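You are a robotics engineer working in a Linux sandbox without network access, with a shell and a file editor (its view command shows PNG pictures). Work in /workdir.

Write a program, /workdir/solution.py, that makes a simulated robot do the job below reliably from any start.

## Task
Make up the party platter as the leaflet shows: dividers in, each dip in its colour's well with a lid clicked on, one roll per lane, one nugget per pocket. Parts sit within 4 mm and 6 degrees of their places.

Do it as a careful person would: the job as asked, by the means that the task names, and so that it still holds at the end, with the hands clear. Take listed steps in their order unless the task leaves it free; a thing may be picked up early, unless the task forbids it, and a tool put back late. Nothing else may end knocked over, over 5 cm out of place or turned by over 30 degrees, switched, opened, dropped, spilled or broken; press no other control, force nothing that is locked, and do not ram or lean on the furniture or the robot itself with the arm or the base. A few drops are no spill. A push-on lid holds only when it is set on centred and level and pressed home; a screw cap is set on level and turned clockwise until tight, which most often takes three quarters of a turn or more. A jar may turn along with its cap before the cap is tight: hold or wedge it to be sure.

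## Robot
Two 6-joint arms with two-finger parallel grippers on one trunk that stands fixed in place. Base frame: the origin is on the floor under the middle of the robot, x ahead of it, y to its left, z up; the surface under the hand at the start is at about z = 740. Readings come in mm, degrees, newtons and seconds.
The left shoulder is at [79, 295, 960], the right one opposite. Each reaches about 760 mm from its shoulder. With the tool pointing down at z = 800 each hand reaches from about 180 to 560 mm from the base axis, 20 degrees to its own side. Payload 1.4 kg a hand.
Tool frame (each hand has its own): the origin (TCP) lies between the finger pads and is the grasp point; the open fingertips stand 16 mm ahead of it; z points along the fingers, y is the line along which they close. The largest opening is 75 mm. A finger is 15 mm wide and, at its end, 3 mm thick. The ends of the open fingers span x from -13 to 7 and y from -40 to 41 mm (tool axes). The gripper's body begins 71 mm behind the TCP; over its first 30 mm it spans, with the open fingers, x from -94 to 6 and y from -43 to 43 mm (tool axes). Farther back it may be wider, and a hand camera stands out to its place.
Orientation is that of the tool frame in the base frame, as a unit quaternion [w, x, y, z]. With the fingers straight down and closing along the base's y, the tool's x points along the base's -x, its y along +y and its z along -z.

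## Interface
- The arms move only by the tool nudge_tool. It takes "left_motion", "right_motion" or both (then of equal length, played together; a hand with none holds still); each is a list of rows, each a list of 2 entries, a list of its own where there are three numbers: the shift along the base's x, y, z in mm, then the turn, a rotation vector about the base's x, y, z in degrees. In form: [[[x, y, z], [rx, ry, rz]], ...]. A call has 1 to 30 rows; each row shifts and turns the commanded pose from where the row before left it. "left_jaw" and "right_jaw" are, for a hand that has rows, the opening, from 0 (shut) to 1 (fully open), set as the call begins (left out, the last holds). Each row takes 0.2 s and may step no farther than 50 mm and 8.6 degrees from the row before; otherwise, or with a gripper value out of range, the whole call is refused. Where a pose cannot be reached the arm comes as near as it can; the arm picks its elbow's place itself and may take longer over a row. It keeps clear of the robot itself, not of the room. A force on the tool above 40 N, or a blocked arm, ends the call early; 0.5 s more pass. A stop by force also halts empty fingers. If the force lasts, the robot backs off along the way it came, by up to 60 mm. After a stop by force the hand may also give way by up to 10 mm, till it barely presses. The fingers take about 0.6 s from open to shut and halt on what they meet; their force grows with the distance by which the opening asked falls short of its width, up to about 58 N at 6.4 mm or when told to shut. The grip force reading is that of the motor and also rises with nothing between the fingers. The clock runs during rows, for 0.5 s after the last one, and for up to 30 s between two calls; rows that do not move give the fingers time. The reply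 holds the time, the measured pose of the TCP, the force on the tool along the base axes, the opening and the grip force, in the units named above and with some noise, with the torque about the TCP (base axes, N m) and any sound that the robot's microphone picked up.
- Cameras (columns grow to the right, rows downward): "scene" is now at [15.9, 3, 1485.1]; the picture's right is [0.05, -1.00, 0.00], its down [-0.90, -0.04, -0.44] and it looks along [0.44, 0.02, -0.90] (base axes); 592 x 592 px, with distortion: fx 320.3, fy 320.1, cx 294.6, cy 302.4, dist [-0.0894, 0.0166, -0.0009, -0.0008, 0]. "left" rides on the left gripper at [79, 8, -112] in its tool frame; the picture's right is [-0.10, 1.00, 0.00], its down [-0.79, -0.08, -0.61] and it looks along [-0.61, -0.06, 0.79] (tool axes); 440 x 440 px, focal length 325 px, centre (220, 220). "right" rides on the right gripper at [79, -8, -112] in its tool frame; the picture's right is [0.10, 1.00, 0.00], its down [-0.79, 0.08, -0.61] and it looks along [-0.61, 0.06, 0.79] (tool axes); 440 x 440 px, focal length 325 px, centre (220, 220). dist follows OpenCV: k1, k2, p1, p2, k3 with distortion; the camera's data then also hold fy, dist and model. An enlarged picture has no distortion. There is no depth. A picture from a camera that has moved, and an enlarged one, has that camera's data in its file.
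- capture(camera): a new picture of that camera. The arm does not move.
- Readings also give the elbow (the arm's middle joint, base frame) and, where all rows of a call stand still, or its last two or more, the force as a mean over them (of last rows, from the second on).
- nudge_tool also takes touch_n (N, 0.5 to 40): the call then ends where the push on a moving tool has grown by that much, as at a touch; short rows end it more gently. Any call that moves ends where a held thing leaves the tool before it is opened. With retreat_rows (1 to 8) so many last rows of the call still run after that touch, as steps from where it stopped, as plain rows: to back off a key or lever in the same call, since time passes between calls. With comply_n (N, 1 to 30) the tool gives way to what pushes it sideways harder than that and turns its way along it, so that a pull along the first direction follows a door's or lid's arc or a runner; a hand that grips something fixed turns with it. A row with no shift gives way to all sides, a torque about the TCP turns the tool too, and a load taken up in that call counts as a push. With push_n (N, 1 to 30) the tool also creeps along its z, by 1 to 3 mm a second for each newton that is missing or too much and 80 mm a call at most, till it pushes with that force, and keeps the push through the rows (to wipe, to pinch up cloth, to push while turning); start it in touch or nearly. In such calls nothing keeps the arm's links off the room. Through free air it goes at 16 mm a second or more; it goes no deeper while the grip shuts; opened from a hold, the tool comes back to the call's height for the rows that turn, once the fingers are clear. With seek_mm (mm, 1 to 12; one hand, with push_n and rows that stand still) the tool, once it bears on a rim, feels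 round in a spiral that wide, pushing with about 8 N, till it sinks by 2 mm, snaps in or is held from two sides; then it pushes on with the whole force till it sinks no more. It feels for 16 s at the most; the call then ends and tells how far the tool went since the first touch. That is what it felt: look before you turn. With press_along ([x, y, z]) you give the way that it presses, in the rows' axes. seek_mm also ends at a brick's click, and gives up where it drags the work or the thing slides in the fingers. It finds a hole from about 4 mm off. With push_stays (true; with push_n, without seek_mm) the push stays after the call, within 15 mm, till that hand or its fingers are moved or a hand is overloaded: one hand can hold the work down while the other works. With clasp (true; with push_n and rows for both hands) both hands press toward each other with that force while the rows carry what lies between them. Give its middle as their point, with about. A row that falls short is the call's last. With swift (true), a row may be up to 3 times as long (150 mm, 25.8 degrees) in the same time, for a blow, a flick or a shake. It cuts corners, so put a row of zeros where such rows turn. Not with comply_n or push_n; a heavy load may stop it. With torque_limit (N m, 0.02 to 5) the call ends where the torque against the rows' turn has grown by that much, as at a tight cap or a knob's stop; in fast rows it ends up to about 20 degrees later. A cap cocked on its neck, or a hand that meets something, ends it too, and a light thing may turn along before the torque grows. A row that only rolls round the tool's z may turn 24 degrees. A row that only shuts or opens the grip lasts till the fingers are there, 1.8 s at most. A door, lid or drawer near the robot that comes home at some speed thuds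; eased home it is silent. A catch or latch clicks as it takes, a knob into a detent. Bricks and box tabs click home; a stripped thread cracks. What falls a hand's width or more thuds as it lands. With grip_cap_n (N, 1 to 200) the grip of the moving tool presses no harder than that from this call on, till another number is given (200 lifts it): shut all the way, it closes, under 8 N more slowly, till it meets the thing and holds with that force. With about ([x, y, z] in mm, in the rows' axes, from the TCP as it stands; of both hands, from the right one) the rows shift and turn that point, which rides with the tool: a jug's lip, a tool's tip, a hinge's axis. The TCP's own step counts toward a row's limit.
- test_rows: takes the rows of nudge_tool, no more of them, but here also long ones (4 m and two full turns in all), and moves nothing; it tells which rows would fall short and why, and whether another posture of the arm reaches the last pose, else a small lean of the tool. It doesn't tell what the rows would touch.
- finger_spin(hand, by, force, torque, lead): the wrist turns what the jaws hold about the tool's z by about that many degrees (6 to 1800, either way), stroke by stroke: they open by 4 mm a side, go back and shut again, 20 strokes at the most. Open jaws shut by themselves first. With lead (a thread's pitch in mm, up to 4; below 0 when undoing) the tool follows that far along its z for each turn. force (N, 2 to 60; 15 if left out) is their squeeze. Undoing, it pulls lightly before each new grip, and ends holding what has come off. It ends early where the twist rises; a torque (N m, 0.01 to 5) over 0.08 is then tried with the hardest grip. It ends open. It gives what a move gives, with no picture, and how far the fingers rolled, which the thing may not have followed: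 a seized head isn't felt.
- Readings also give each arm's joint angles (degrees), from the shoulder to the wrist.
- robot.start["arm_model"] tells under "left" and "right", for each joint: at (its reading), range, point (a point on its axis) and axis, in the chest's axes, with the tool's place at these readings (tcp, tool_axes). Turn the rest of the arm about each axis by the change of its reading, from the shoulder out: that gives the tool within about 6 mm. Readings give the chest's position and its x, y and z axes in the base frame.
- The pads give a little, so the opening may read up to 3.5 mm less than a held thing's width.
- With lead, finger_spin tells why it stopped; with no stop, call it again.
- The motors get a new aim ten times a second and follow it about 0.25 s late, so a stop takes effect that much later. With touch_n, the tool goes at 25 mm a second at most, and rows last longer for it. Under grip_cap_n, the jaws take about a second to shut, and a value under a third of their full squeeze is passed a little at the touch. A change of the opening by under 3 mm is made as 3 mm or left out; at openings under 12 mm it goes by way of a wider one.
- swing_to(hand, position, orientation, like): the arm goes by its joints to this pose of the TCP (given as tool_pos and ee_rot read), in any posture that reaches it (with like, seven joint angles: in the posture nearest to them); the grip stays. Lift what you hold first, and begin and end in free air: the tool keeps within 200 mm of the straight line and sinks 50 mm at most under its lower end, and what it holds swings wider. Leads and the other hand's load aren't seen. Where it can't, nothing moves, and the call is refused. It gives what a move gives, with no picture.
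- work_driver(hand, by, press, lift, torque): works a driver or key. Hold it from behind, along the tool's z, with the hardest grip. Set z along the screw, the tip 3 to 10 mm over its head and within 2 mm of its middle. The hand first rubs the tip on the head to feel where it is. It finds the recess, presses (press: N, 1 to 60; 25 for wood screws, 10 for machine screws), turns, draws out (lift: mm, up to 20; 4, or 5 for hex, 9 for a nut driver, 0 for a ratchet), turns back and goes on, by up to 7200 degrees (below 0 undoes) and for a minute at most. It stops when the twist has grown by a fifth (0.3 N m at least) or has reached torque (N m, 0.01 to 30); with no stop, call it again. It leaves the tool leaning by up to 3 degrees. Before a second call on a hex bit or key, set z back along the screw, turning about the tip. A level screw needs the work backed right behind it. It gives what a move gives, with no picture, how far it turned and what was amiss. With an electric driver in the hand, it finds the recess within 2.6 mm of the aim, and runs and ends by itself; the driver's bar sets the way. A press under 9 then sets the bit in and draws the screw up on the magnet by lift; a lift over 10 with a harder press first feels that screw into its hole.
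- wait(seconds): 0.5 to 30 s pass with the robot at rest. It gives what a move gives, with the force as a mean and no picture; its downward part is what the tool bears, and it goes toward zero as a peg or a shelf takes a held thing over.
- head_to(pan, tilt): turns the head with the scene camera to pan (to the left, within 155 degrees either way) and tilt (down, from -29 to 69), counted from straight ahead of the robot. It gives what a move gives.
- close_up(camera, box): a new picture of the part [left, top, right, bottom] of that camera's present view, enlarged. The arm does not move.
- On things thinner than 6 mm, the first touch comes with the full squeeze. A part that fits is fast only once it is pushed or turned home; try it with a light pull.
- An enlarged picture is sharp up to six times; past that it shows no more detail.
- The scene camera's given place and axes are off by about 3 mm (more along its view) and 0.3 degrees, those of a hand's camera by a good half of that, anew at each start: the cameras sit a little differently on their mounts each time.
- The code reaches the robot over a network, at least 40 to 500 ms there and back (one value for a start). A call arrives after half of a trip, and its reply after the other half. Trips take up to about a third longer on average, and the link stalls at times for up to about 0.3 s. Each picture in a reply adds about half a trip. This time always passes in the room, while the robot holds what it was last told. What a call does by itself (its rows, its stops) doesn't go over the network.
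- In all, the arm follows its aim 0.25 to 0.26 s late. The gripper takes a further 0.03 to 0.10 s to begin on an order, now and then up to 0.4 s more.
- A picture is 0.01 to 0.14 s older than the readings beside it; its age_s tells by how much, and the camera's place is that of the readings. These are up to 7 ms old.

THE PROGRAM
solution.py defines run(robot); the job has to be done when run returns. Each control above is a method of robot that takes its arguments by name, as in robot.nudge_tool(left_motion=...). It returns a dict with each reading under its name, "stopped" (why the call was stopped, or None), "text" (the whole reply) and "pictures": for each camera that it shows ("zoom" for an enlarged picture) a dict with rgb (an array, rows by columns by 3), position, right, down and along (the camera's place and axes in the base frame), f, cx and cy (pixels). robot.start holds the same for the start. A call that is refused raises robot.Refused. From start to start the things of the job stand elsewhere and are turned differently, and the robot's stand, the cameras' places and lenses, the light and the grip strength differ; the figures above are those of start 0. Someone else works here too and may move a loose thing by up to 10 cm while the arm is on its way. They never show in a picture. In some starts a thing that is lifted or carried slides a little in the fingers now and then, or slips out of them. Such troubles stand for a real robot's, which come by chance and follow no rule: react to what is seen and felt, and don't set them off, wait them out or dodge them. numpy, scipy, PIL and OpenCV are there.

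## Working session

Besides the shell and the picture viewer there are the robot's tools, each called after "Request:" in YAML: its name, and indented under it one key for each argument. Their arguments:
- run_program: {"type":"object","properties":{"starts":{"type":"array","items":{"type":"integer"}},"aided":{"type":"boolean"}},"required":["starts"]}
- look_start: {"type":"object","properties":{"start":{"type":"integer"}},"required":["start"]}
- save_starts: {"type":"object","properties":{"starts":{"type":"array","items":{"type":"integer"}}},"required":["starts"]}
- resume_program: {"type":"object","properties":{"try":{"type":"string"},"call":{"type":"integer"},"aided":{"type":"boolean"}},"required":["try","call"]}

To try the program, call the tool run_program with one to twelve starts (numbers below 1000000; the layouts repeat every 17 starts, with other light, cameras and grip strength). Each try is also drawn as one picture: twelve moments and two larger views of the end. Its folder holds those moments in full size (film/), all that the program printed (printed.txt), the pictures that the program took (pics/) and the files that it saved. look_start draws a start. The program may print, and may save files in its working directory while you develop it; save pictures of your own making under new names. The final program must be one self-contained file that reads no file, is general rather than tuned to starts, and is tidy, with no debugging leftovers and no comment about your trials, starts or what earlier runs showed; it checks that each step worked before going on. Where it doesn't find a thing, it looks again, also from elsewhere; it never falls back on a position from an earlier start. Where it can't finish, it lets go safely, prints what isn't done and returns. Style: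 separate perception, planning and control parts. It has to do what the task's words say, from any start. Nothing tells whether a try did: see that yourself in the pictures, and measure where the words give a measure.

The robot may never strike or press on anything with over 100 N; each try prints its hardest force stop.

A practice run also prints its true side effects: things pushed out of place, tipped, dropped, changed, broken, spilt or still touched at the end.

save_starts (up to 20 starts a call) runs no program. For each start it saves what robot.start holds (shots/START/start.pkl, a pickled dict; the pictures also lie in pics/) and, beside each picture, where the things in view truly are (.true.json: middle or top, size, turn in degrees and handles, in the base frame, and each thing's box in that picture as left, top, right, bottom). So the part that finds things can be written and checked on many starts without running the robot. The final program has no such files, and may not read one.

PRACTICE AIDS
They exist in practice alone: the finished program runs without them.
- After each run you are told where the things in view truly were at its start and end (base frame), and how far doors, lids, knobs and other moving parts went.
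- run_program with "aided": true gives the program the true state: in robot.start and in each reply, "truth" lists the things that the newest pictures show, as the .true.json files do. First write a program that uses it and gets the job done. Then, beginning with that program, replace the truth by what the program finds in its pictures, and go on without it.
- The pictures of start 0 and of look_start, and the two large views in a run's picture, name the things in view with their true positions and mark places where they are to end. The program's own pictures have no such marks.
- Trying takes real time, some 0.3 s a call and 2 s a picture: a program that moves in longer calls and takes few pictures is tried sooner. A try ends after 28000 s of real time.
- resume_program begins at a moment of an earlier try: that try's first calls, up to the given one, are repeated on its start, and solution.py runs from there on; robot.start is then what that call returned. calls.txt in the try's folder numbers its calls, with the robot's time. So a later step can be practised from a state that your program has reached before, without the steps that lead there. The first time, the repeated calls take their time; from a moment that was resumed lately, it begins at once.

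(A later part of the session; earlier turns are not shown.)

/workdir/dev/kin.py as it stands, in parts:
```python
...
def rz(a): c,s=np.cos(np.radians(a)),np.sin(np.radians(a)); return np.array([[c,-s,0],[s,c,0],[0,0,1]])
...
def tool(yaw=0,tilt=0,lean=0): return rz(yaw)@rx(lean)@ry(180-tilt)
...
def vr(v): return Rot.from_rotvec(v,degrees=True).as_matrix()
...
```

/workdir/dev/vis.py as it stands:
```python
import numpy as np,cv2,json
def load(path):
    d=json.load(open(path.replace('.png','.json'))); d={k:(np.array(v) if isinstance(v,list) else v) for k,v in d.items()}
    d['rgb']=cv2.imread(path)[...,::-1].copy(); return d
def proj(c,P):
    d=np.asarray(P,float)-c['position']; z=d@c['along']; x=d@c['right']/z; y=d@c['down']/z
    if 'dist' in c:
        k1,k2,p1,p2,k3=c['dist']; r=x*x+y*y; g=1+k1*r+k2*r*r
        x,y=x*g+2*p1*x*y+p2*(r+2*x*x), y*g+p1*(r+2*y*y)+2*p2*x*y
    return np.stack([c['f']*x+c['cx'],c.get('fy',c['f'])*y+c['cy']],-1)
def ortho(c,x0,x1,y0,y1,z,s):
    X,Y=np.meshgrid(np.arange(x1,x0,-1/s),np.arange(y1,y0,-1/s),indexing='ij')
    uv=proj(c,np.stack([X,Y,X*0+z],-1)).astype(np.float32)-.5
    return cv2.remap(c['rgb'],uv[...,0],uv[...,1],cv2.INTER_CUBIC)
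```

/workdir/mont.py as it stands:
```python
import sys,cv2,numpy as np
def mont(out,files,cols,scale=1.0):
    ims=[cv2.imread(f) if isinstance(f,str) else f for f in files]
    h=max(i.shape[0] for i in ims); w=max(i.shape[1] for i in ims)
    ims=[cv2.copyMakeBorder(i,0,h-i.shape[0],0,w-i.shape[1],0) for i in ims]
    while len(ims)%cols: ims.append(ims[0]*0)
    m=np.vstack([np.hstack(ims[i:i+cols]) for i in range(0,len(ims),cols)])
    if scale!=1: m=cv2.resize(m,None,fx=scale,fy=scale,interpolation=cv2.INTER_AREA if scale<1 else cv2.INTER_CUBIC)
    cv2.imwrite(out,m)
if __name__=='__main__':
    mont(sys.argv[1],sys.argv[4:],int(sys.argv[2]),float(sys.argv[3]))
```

View /workdir/tmp/a.png

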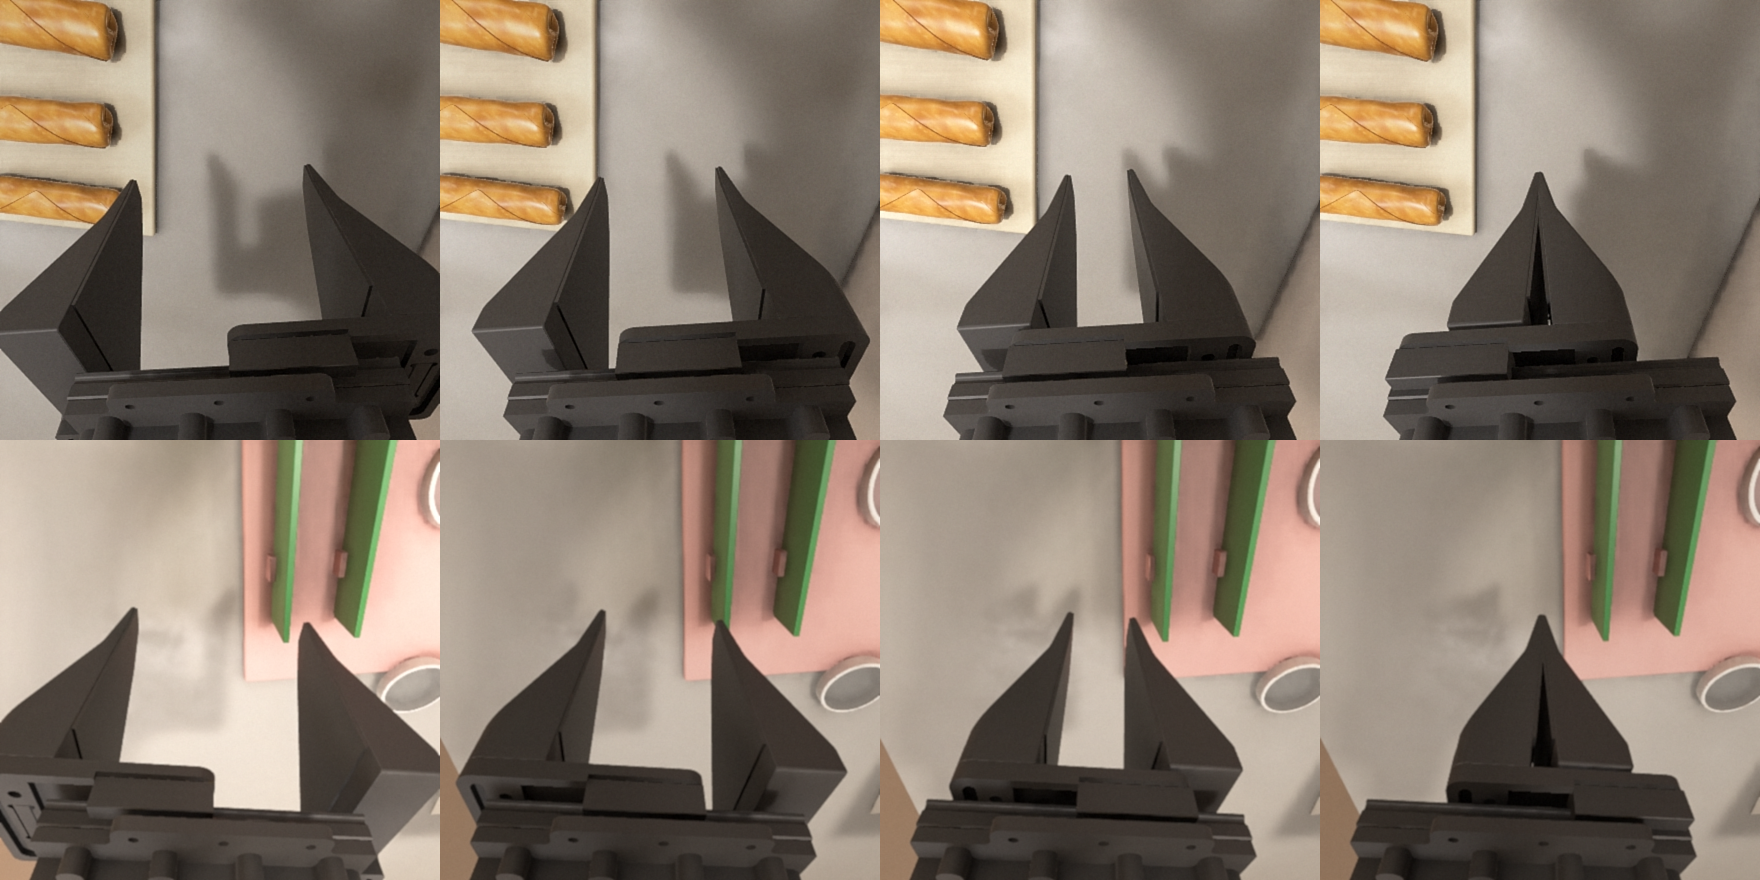

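View /workdir/tmp/b.png

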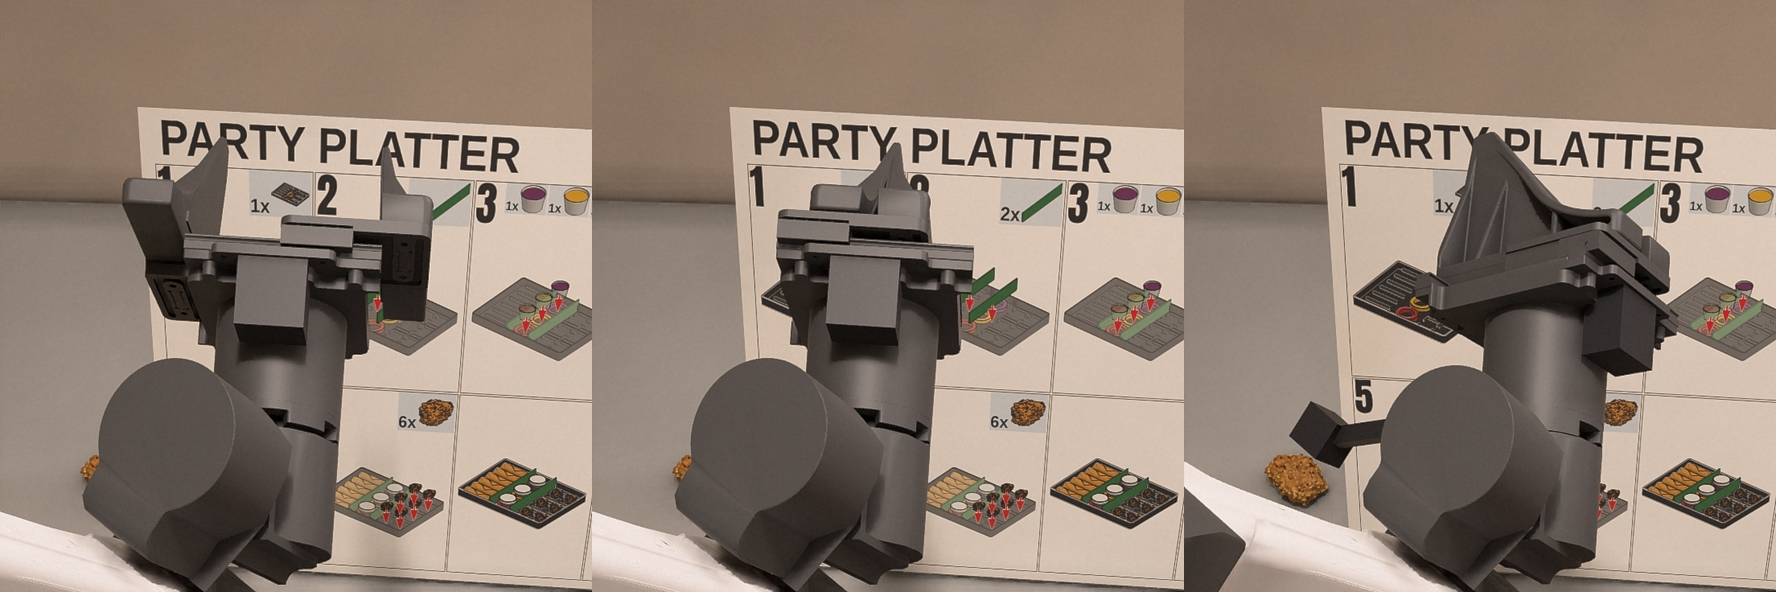

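View /workdir/tmp/c.png

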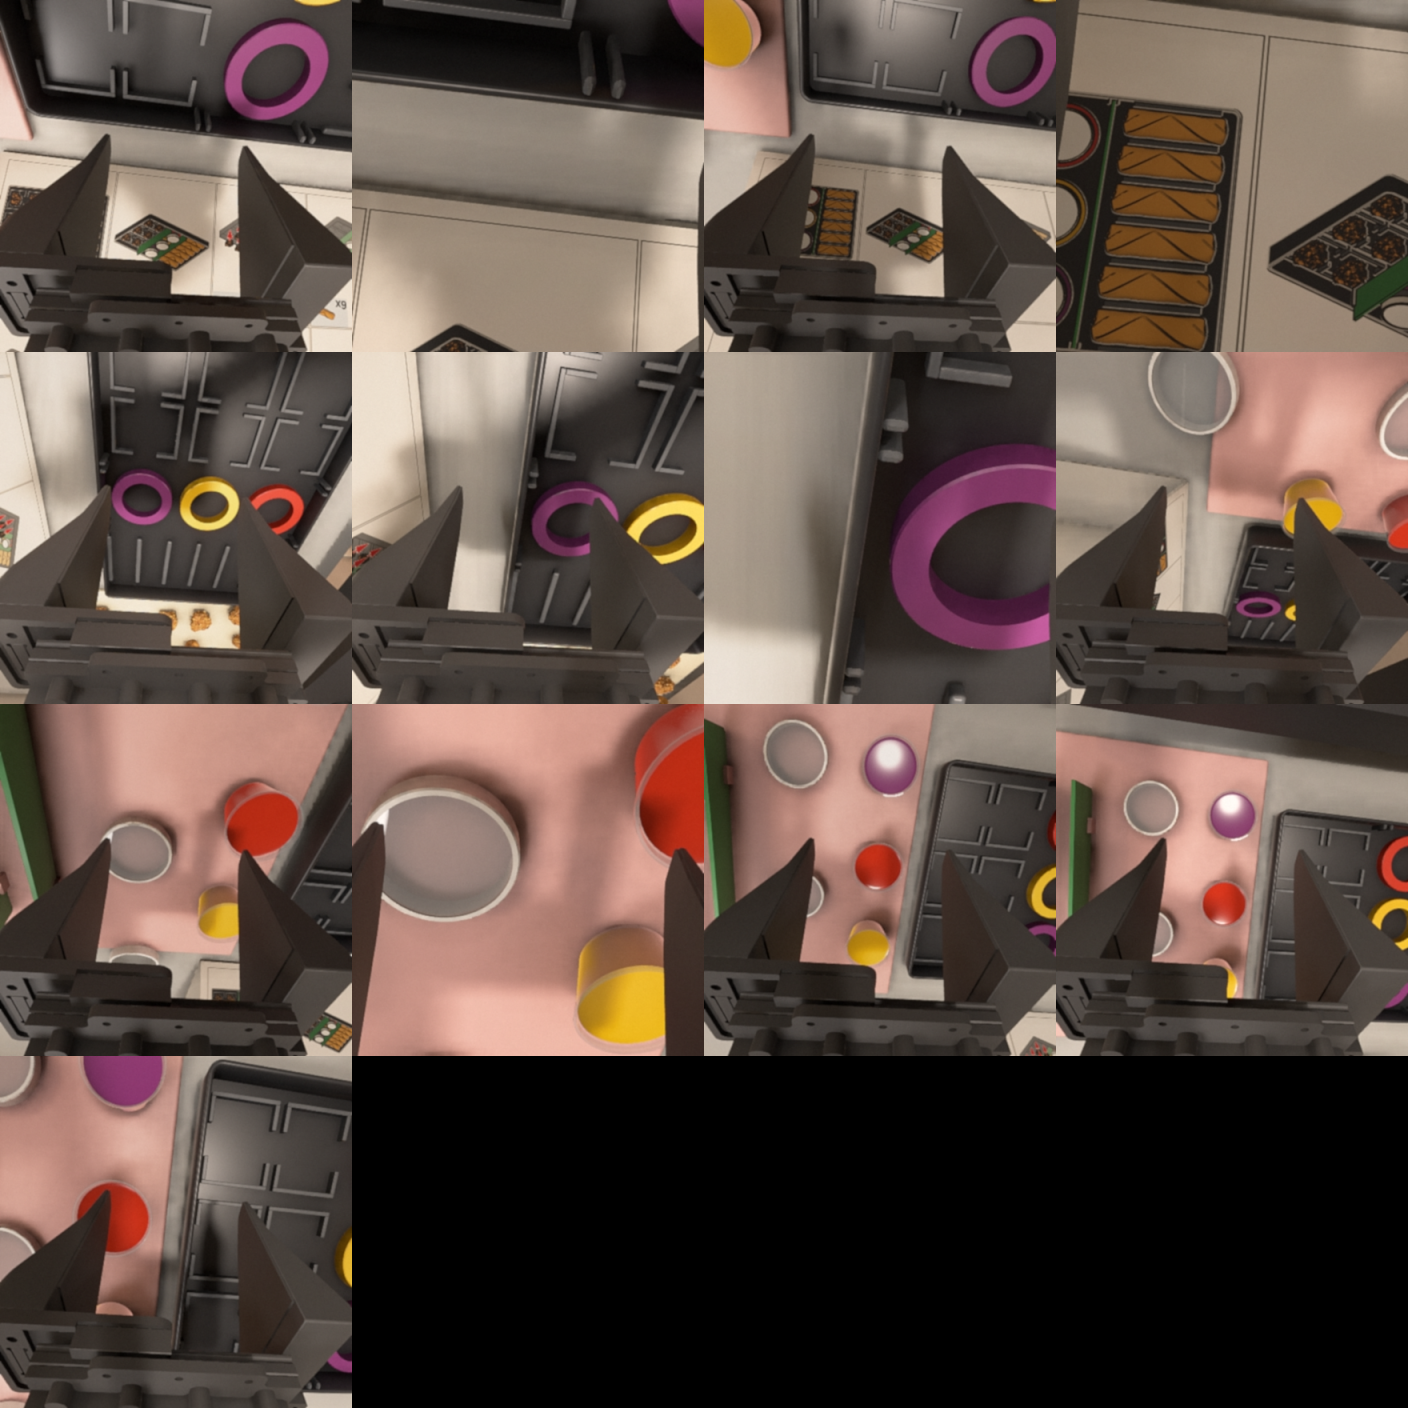

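```bash
cd /workdir
cat > dev/trk.py <<'E'
import sys; sys.path.insert(0,'dev')
from kin import *
from vis import *
from scipy.optimize import least_squares
G0=dict(ring_pitch=78,ring_ro=33.5,ring_ri=22.6,ring_z=15,ring_y=0,rib_pitch=39,rib_y0=62,rib_y1=150,rib_z=9,rib_w=3.5,pk_y0=-77,pk_y1=-135,pk_hx=31,pk_hy=24.3,pk_z=9,pk_pitch=78,rim_x=125,rim_y=170,rim_z=29)
def model(g):
    P=[];N=[];W=[];K=[]
    def add(p,n,w,k):
        p=np.array(p,float); P.append(p); N.append(np.broadcast_to(n,p.shape)); W.append(np.full(len(p),w)); K.append(np.full(len(p),k))
    a=np.radians(np.arange(0,360,10)); u=np.c_[np.cos(a),np.sin(a),0*a]
    for i in (-1,0,1):
        c=np.array([i*g['ring_pitch'],g['ring_y'],g['ring_z']]); add(c+u*g['ring_ro'],u,0,0); add(c+u*g['ring_ri'],-u,0,1)
    def line(a,b,n): return np.linspace(a,b,n)
    for i in range(-2,3):
        x=i*g['rib_pitch']; add(line([x,68,g['rib_z']],[x,144,g['rib_z']],10),[1,0,0],g['rib_w']/2,2)
        add([[x,g['rib_y0'],g['rib_z']]],[0,-1,0],0,5); add([[x,g['rib_y1'],g['rib_z']]],[0,1,0],0,5)
    for i in (-1,0,1):
        for y in (g['pk_y0'],g['pk_y1']):
            x=i*g['pk_pitch']; z=g['pk_z']
            for s in (-1,1):
                add(line([x+s*g['pk_hx'],y-18,z],[x+s*g['pk_hx'],y+18,z],5),[1,0,0],1.5,3)
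                for t in (-1,1): add(line([x+s*15,y+t*g['pk_hy'],z],[x+s*26,y+t*g['pk_hy'],z],2),[0,1,0],1.5,3)
    for s in (-1,1):
        add(line([s*g['rim_x'],-155,g['rim_z']],[s*g['rim_x'],155,g['rim_z']],25),[s,0,0],0,4)
        add(line([-110,s*g['rim_y'],g['rim_z']],[110,s*g['rim_y'],g['rim_z']],18),[0,s,0],0,4)
    return [np.concatenate(v) for v in (P,N,W,K)]
def handmask(h):
    m=np.zeros((440,440),np.uint8)
    cv2.fillPoly(m,[np.array([(133,178),(143,200),(141,370),(228,365),(228,324),(320,318),(303,180),(307,163),(337,199),(440,268),(440,440),(0,440),(0,303),(118,202)])],1)
    m=cv2.dilate(m,np.ones((13,13)))
    return m if h=='left' else m[:,::-1].copy()
def moved(c,x):
    R=vr(x[3:]); d=dict(c); d['position']=c['position']+x[:3]
    for k in ('right','down','along'): d[k]=R@c[k]
    return d
def measure(c,img,P,N,W,K,mask,reach):
    T=np.cross([0,0,1],N); uv=proj(c,P); t=proj(c,P+T*.5)-uv; t/=np.linalg.norm(t,axis=1)[:,None]; n=np.c_[t[:,1],-t[:,0]]
    s=((proj(c,P+N)-uv)*n).sum(1); n*=np.sign(s)[:,None]; w=np.abs(s)*W
    H,Wd=img.shape; ok=(uv>3).all(1)&(uv[:,0]<Wd-3)&(uv[:,1]<H-3)&((P-c['position'])@c['along']>20)
    if mask is not None: ok&=mask[uv[:,1].clip(0,H-1).astype(int),uv[:,0].clip(0,Wd-1).astype(int)]==0
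    view=c['position']-P
    ok&=(K!=4)|((view*N).sum(1)<-10)
    o=np.arange(-reach,reach+.01,.25)
    def samp(off):
        v=0
        for a in (-1.5,0,1.5):
            q=(uv[:,None]+n[:,None]*off[...,None]+t[:,None]*a-.5).astype(np.float32); v=v+cv2.remap(img,q[...,0],q[...,1],cv2.INTER_LINEAR,borderMode=cv2.BORDER_REPLICATE)
        return v/3
    O=np.broadcast_to(o,(len(P),len(o)))
    fall=lambda off: samp(off-.6)-samp(off+.6)
    sc=np.where((W>0)[:,None],(fall(O+w[:,None])-fall(O-w[:,None]))/2,fall(O)*np.where(K==4,-1,1)[:,None])
    j=sc.argmax(1); i=np.arange(len(P)); ok&=(j>0)&(j<len(o)-1); j=j.clip(1,len(o)-2)
    a,b,cc=sc[i,j-1],sc[i,j],sc[i,j+1]; off=o[j]+.25*.5*(a-cc)/np.minimum(a-2*b+cc,-1e-6); ok&=b>4
    return ok,uv+n*off[:,None],n,b
def ring_blobs(c):
    hsv=cv2.cvtColor(c['rgb'],cv2.COLOR_RGB2HSV); H,S,V=[hsv[...,i].astype(int) for i in range(3)]
    ch=c['rgb'].max(2).astype(int)-c['rgb'].min(2)
    return [((H<8)|(H>172))&(ch>45),(H>16)&(H<32)&(ch>45),(H>135)&(H<170)&(ch>30)]
def track(c,g,C,mask,x0=None):
    P,N,W,K=model(g); P=P+C
    img=cv2.GaussianBlur(c['rgb'][...,0].astype(np.float32),(0,0),.7)
    if x0 is None:
        bl=[cv2.GaussianBlur(b.astype(np.float32),(0,0),3) for b in ring_blobs(c)]
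        a=np.radians(np.arange(0,360,10)); u=np.c_[np.cos(a),np.sin(a),0*a]; best=(-1e9,)
        pts=np.array([C+[i*78,0,13]+u*28 for i in (-1,0,1)]); pin=np.array([C+[i*78,0,10]+u*12 for i in (-1,0,1)])
        uv=proj(c,pts); ui=proj(c,pin); m=uv.mean((0,1))
        for rot in range(-8,9,2):
          for sc in (.94,1,1.06):
            M=rz(rot)[:2,:2]*sc; a1=(uv-m)@M.T+m; a2=(ui-m)@M.T+m
            D=np.stack(np.meshgrid(np.arange(-50,51,2.),np.arange(-50,51,2.)),-1).reshape(-1,1,2); v=0
            for k in range(3):
                for pp,sg in ((a1,1),(a2,-.5)):
                    q=(pp[k]+D).astype(np.float32); v=v+sg*cv2.remap(bl[k],q[...,0],q[...,1],cv2.INTER_LINEAR).sum(1)
            if v.max()>best[0]: best=(v.max(),a1+D[v.argmax()])
        x0=least_squares(lambda x:np.r_[(proj(moved(c,x),pts)-best[1]).ravel()/10,x[:3]/8,x[3:]/3],np.zeros(6)).x
    x=x0
    for reach,kinds in ((8,(0,1)),(10,(0,1,4)),(6,(0,1,4)),(4,(0,1,2,3,4)),(2.5,(0,1,2,3,4)),(2,(0,1,2,3,4,5))):
        ok,q,n,b=measure(moved(c,x),img,P,N,W,K,mask,reach); ok&=np.isin(K,kinds)
        f=lambda x:((proj(moved(c,x),P[ok])-q[ok])*n[ok]).sum(1)
        x=least_squares(lambda x:np.r_[f(x),x[:3]/100,x[3:]/30],x,loss='cauchy',f_scale=reach/5).x
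    return x,ok,q,n,f(x)
def draw(c,x,g,C,ok,s=2):
    im=cv2.resize(c['rgb'][...,::-1],None,fx=s,fy=s,interpolation=cv2.INTER_CUBIC); P=model(g)[0]+C
    for p,k in zip(proj(moved(c,x),P),ok):
        if abs(p).max()<3000: cv2.circle(im,(int(p[0]*s*16-8),int(p[1]*s*16-8)),20,(0,255,0) if k else (255,0,0),-1,cv2.LINE_AA,4)
    return im
if __name__=='__main__':
    import pickle; from mont import mont
    np.set_printoptions(precision=2,suppress=True,linewidth=200,floatmode='fixed',sign=' ')
    L=pickle.load(open('runs/003_start0/log.pkl','rb')); C=np.array([350,-16,740.]); g=dict(G0); S=[]
    for n,k,o in L:
        if n=='nudge_tool': last=o
        if n=='capture': S.append([k['camera'],o['pictures'][k['camera']],last,None])
    keys=[k for k in g if k not in('rib_w','pk_pitch','ring_y','rim_z')]
    for it in range(3):
        obs=[]
        for s in S:
            x,ok,q,n,r=track(s[1],g,C,handmask(s[0]),s[3]); s[3]=x; obs.append((ok,q,n,r))
            if it==2: print(s[0],x,ok.sum(),np.median(abs(r)).round(2))
        def res(v):
            gg=dict(g,**dict(zip(keys,v[:len(keys)]))); gg['pk_pitch']=78; P=model(gg)[0]+C
            return np.concatenate([((proj(moved(s[1],v[len(keys)+6*i:][:6]),P[o[0]])-o[1][o[0]])*o[2][o[0]]).sum(1) for i,(s,o) in enumerate(zip(S,obs))])
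        v=np.r_[[g[k] for k in keys],np.concatenate([s[3] for s in S])]
        for j in range(3):
            r=res(v); J=np.array([(res(v+1e-3*e)-r)/1e-3 for e in np.eye(len(v))]).T; w=1/(1+(r/.4)**2)
            v=v-np.linalg.solve(J.T@(J*w[:,None])+1e-3*np.eye(len(v)),J.T@(w*r))
        g.update(zip(keys,v[:len(keys)].round(2).tolist()))
        for i,s in enumerate(S): s[3]=v[len(keys)+6*i:][:6]
        print(g,np.median(abs(res(v))))
    pickle.dump((S,g),open('tmp/S.pkl','wb'))
    mont('tmp/a.png',[draw(S[i][1],S[i][3],g,C,obs[i][0]) for i in (0,1,24,30)],2)
E
PYTHONPATH=. python3 dev/trk.py
```

```text
Traceback (most recent call last):
  File "/workdir/dev/trk.py", line 3, in <module>
    from vis import *
  File "/workdir/dev/vis.py", line 1, in <module>
    import numpy as np,cv2,json
ModuleNotFoundError: No module named 'cv2'
```

View /workdir/tmp/a.png

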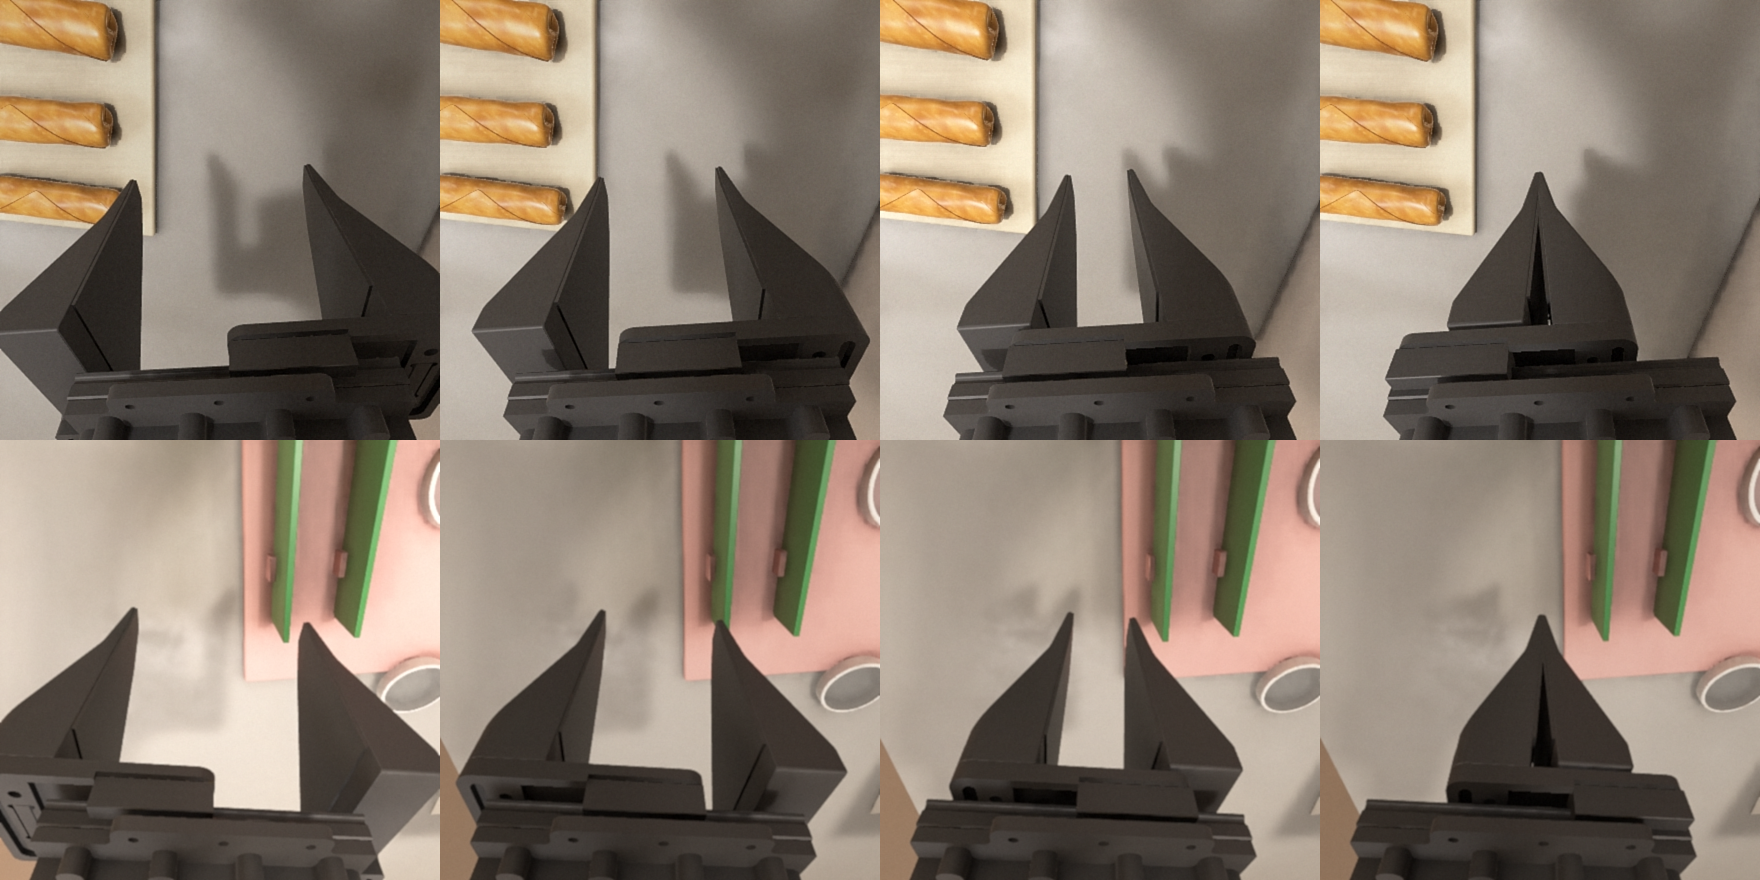

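```bash
cd /workdir; cp mont.py dev/; python3 dev/trk.py
```

```text
{'ring_pitch': 77.98, 'ring_ro': 33.89, 'ring_ri': 22.45, 'ring_z': 17.37, 'ring_y': 0, 'rib_pitch': 39.43, 'rib_y0': 62.25, 'rib_y1': 149.62, 'rib_z': 12.09, 'rib_w': 3.5, 'pk_y0': -78.01, 'pk_y1': -135.94, 'pk_hx': 31.5, 'pk_hy': 24.5, 'pk_z': 12.21, 'pk_pitch': 78, 'rim_x': 124.84, 'rim_y': 170.29, 'rim_z': 29} 0.13625170046113455
{'ring_pitch': 77.95, 'ring_ro': 33.93, 'ring_ri': 22.45, 'ring_z': 18.59, 'ring_y': 0, 'rib_pitch': 39.44, 'rib_y0': 62.25, 'rib_y1': 149.45, 'rib_z': 13.31, 'rib_w': 3.5, 'pk_y0': -78.05, 'pk_y1': -136.02, 'pk_hx': 31.5, 'pk_hy': 24.52, 'pk_z': 13.52, 'pk_pitch': 78, 'rim_x': 125.09, 'rim_y': 170.04, 'rim_z': 29} 0.14545110847969775
left [ 5.85  6.55 -2.54  0.18  0.93  0.80] 283 0.26
left [ 3.39  2.84  0.36  0.70  1.18  0.63] 379 0.13
left [ 4.41  1.41 -2.41  0.26  0.94  1.15] 337 0.12
left [ 0.90  2.49 -2.48  0.45  1.14  0.64] 302 0.16
left [ 0.84  1.35 -0.46  0.27  1.29  0.27] 380 0.12
left [ 2.71  1.70 -0.10  0.68  1.24  0.62] 376 0.12
left [ 5.22  3.90 -2.03  0.29  0.95  0.72] 307 0.22
left [ 7.36  5.43 -1.47  0.14  1.19  0.96] 269 0.24
left [ 0.61  1.72 -1.24  0.25  1.14  0.83] 377 0.12
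left [ 5.81  2.53 -1.42  0.21  1.13  0.67] 339 0.18
left [ 6.15  3.81 -3.00  0.64  0.93  0.82] 360 0.15
left [ 4.53  4.00 -3.05  0.80  1.05  0.50] 366 0.12
left [ 4.84  3.11 -2.42  0.83  1.03  0.64] 398 0.13
left [ 4.54  3.62 -1.60  0.49  1.07  0.59] 315 0.14
left [ 1.24  2.57 -0.74  0.57  1.22  0.11] 367 0.11
left [ 3.75  0.80  0.36  0.37  1.19  0.53] 354 0.12
left [ 5.50  3.33 -4.71  0.91  0.97  0.75] 379 0.12
left [ 2.66  1.93  0.85  0.51  1.22  0.36] 385 0.12
left [-1.00  0.83 -0.87 -0.10  1.22  0.43] 386 0.16
left [ 2.43  1.43 -3.64  0.39  0.93  0.98] 358 0.09
left [ 1.87  0.42 -1.21  0.36  0.98  0.70] 359 0.09
left [ 4.70  2.93 -0.50  0.77  1.22  0.63] 377 0.13
right [-4.09 -3.68  2.10  1.20  0.50  2.28] 389 0.16
right [ 5.51  0.08 -1.35  0.17  0.50  2.83] 314 0.17
right [ 1.66 -3.57 -1.45  0.11  1.30  2.28] 365 0.17
right [-5.26 -4.37  0.94  0.75  0.90  2.61] 380 0.13
right [ 5.29  0.97 -5.03  1.26  0.46  2.16] 304 0.2
right [-2.10 -6.57  0.43  2.09 -0.60  2.15] 281 0.17
right [-4.77 -5.49  0.58  0.50  0.81  2.62] 347 0.14
right [-5.55 -4.44  2.47  1.44 -0.05  2.49] 360 0.15
right [-4.31 -3.71  2.22  1.35  0.57  2.15] 368 0.14
right [-4.09 -4.79  1.28  1.08  0.37  2.30] 357 0.12
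right [ 2.53 -4.03 -0.28 -0.07  0.56  2.88] 366 0.19
right [-5.45 -2.96  2.19  1.23  0.64  2.43] 373 0.14
right [-1.56 -4.64 -0.31  0.38  1.13  2.34] 368 0.2
right [ 5.11 -1.48 -2.63  0.45  1.10  2.64] 315 0.2
right [ 3.82 -4.30 -2.94  1.56  0.38  2.33] 312 0.18
right [-2.60 -6.71  0.08  1.23 -0.35  2.74] 300 0.15
right [ 3.05 -4.01 -1.88  1.09  0.79  2.29] 348 0.16
right [-5.08 -5.10  1.81  1.18  0.34  2.57] 312 0.17
right [-0.95 -6.42  0.69  0.14  0.93  2.68] 365 0.2
right [ 2.74 -2.95 -1.20  0.90  0.56  2.80] 396 0.17
right [ 1.28 -6.31  0.84 -0.53  1.53  2.40] 329 0.18
right [ 3.75 -4.49 -1.56  0.72 -0.07  3.02] 318 0.17
{'ring_pitch': 77.94, 'ring_ro': 33.93, 'ring_ri': 22.45, 'ring_z': 18.81, 'ring_y': 0, 'rib_pitch': 39.45, 'rib_y0': 62.25, 'rib_y1': 149.39, 'rib_z': 13.48, 'rib_w': 3.5, 'pk_y0': -78.06, 'pk_y1': -136.06, 'pk_hx': 31.51, 'pk_hy': 24.53, 'pk_z': 13.81, 'pk_pitch': 78, 'rim_x': 125.16, 'rim_y': 169.97, 'rim_z': 29} 0.15027522472585858
```

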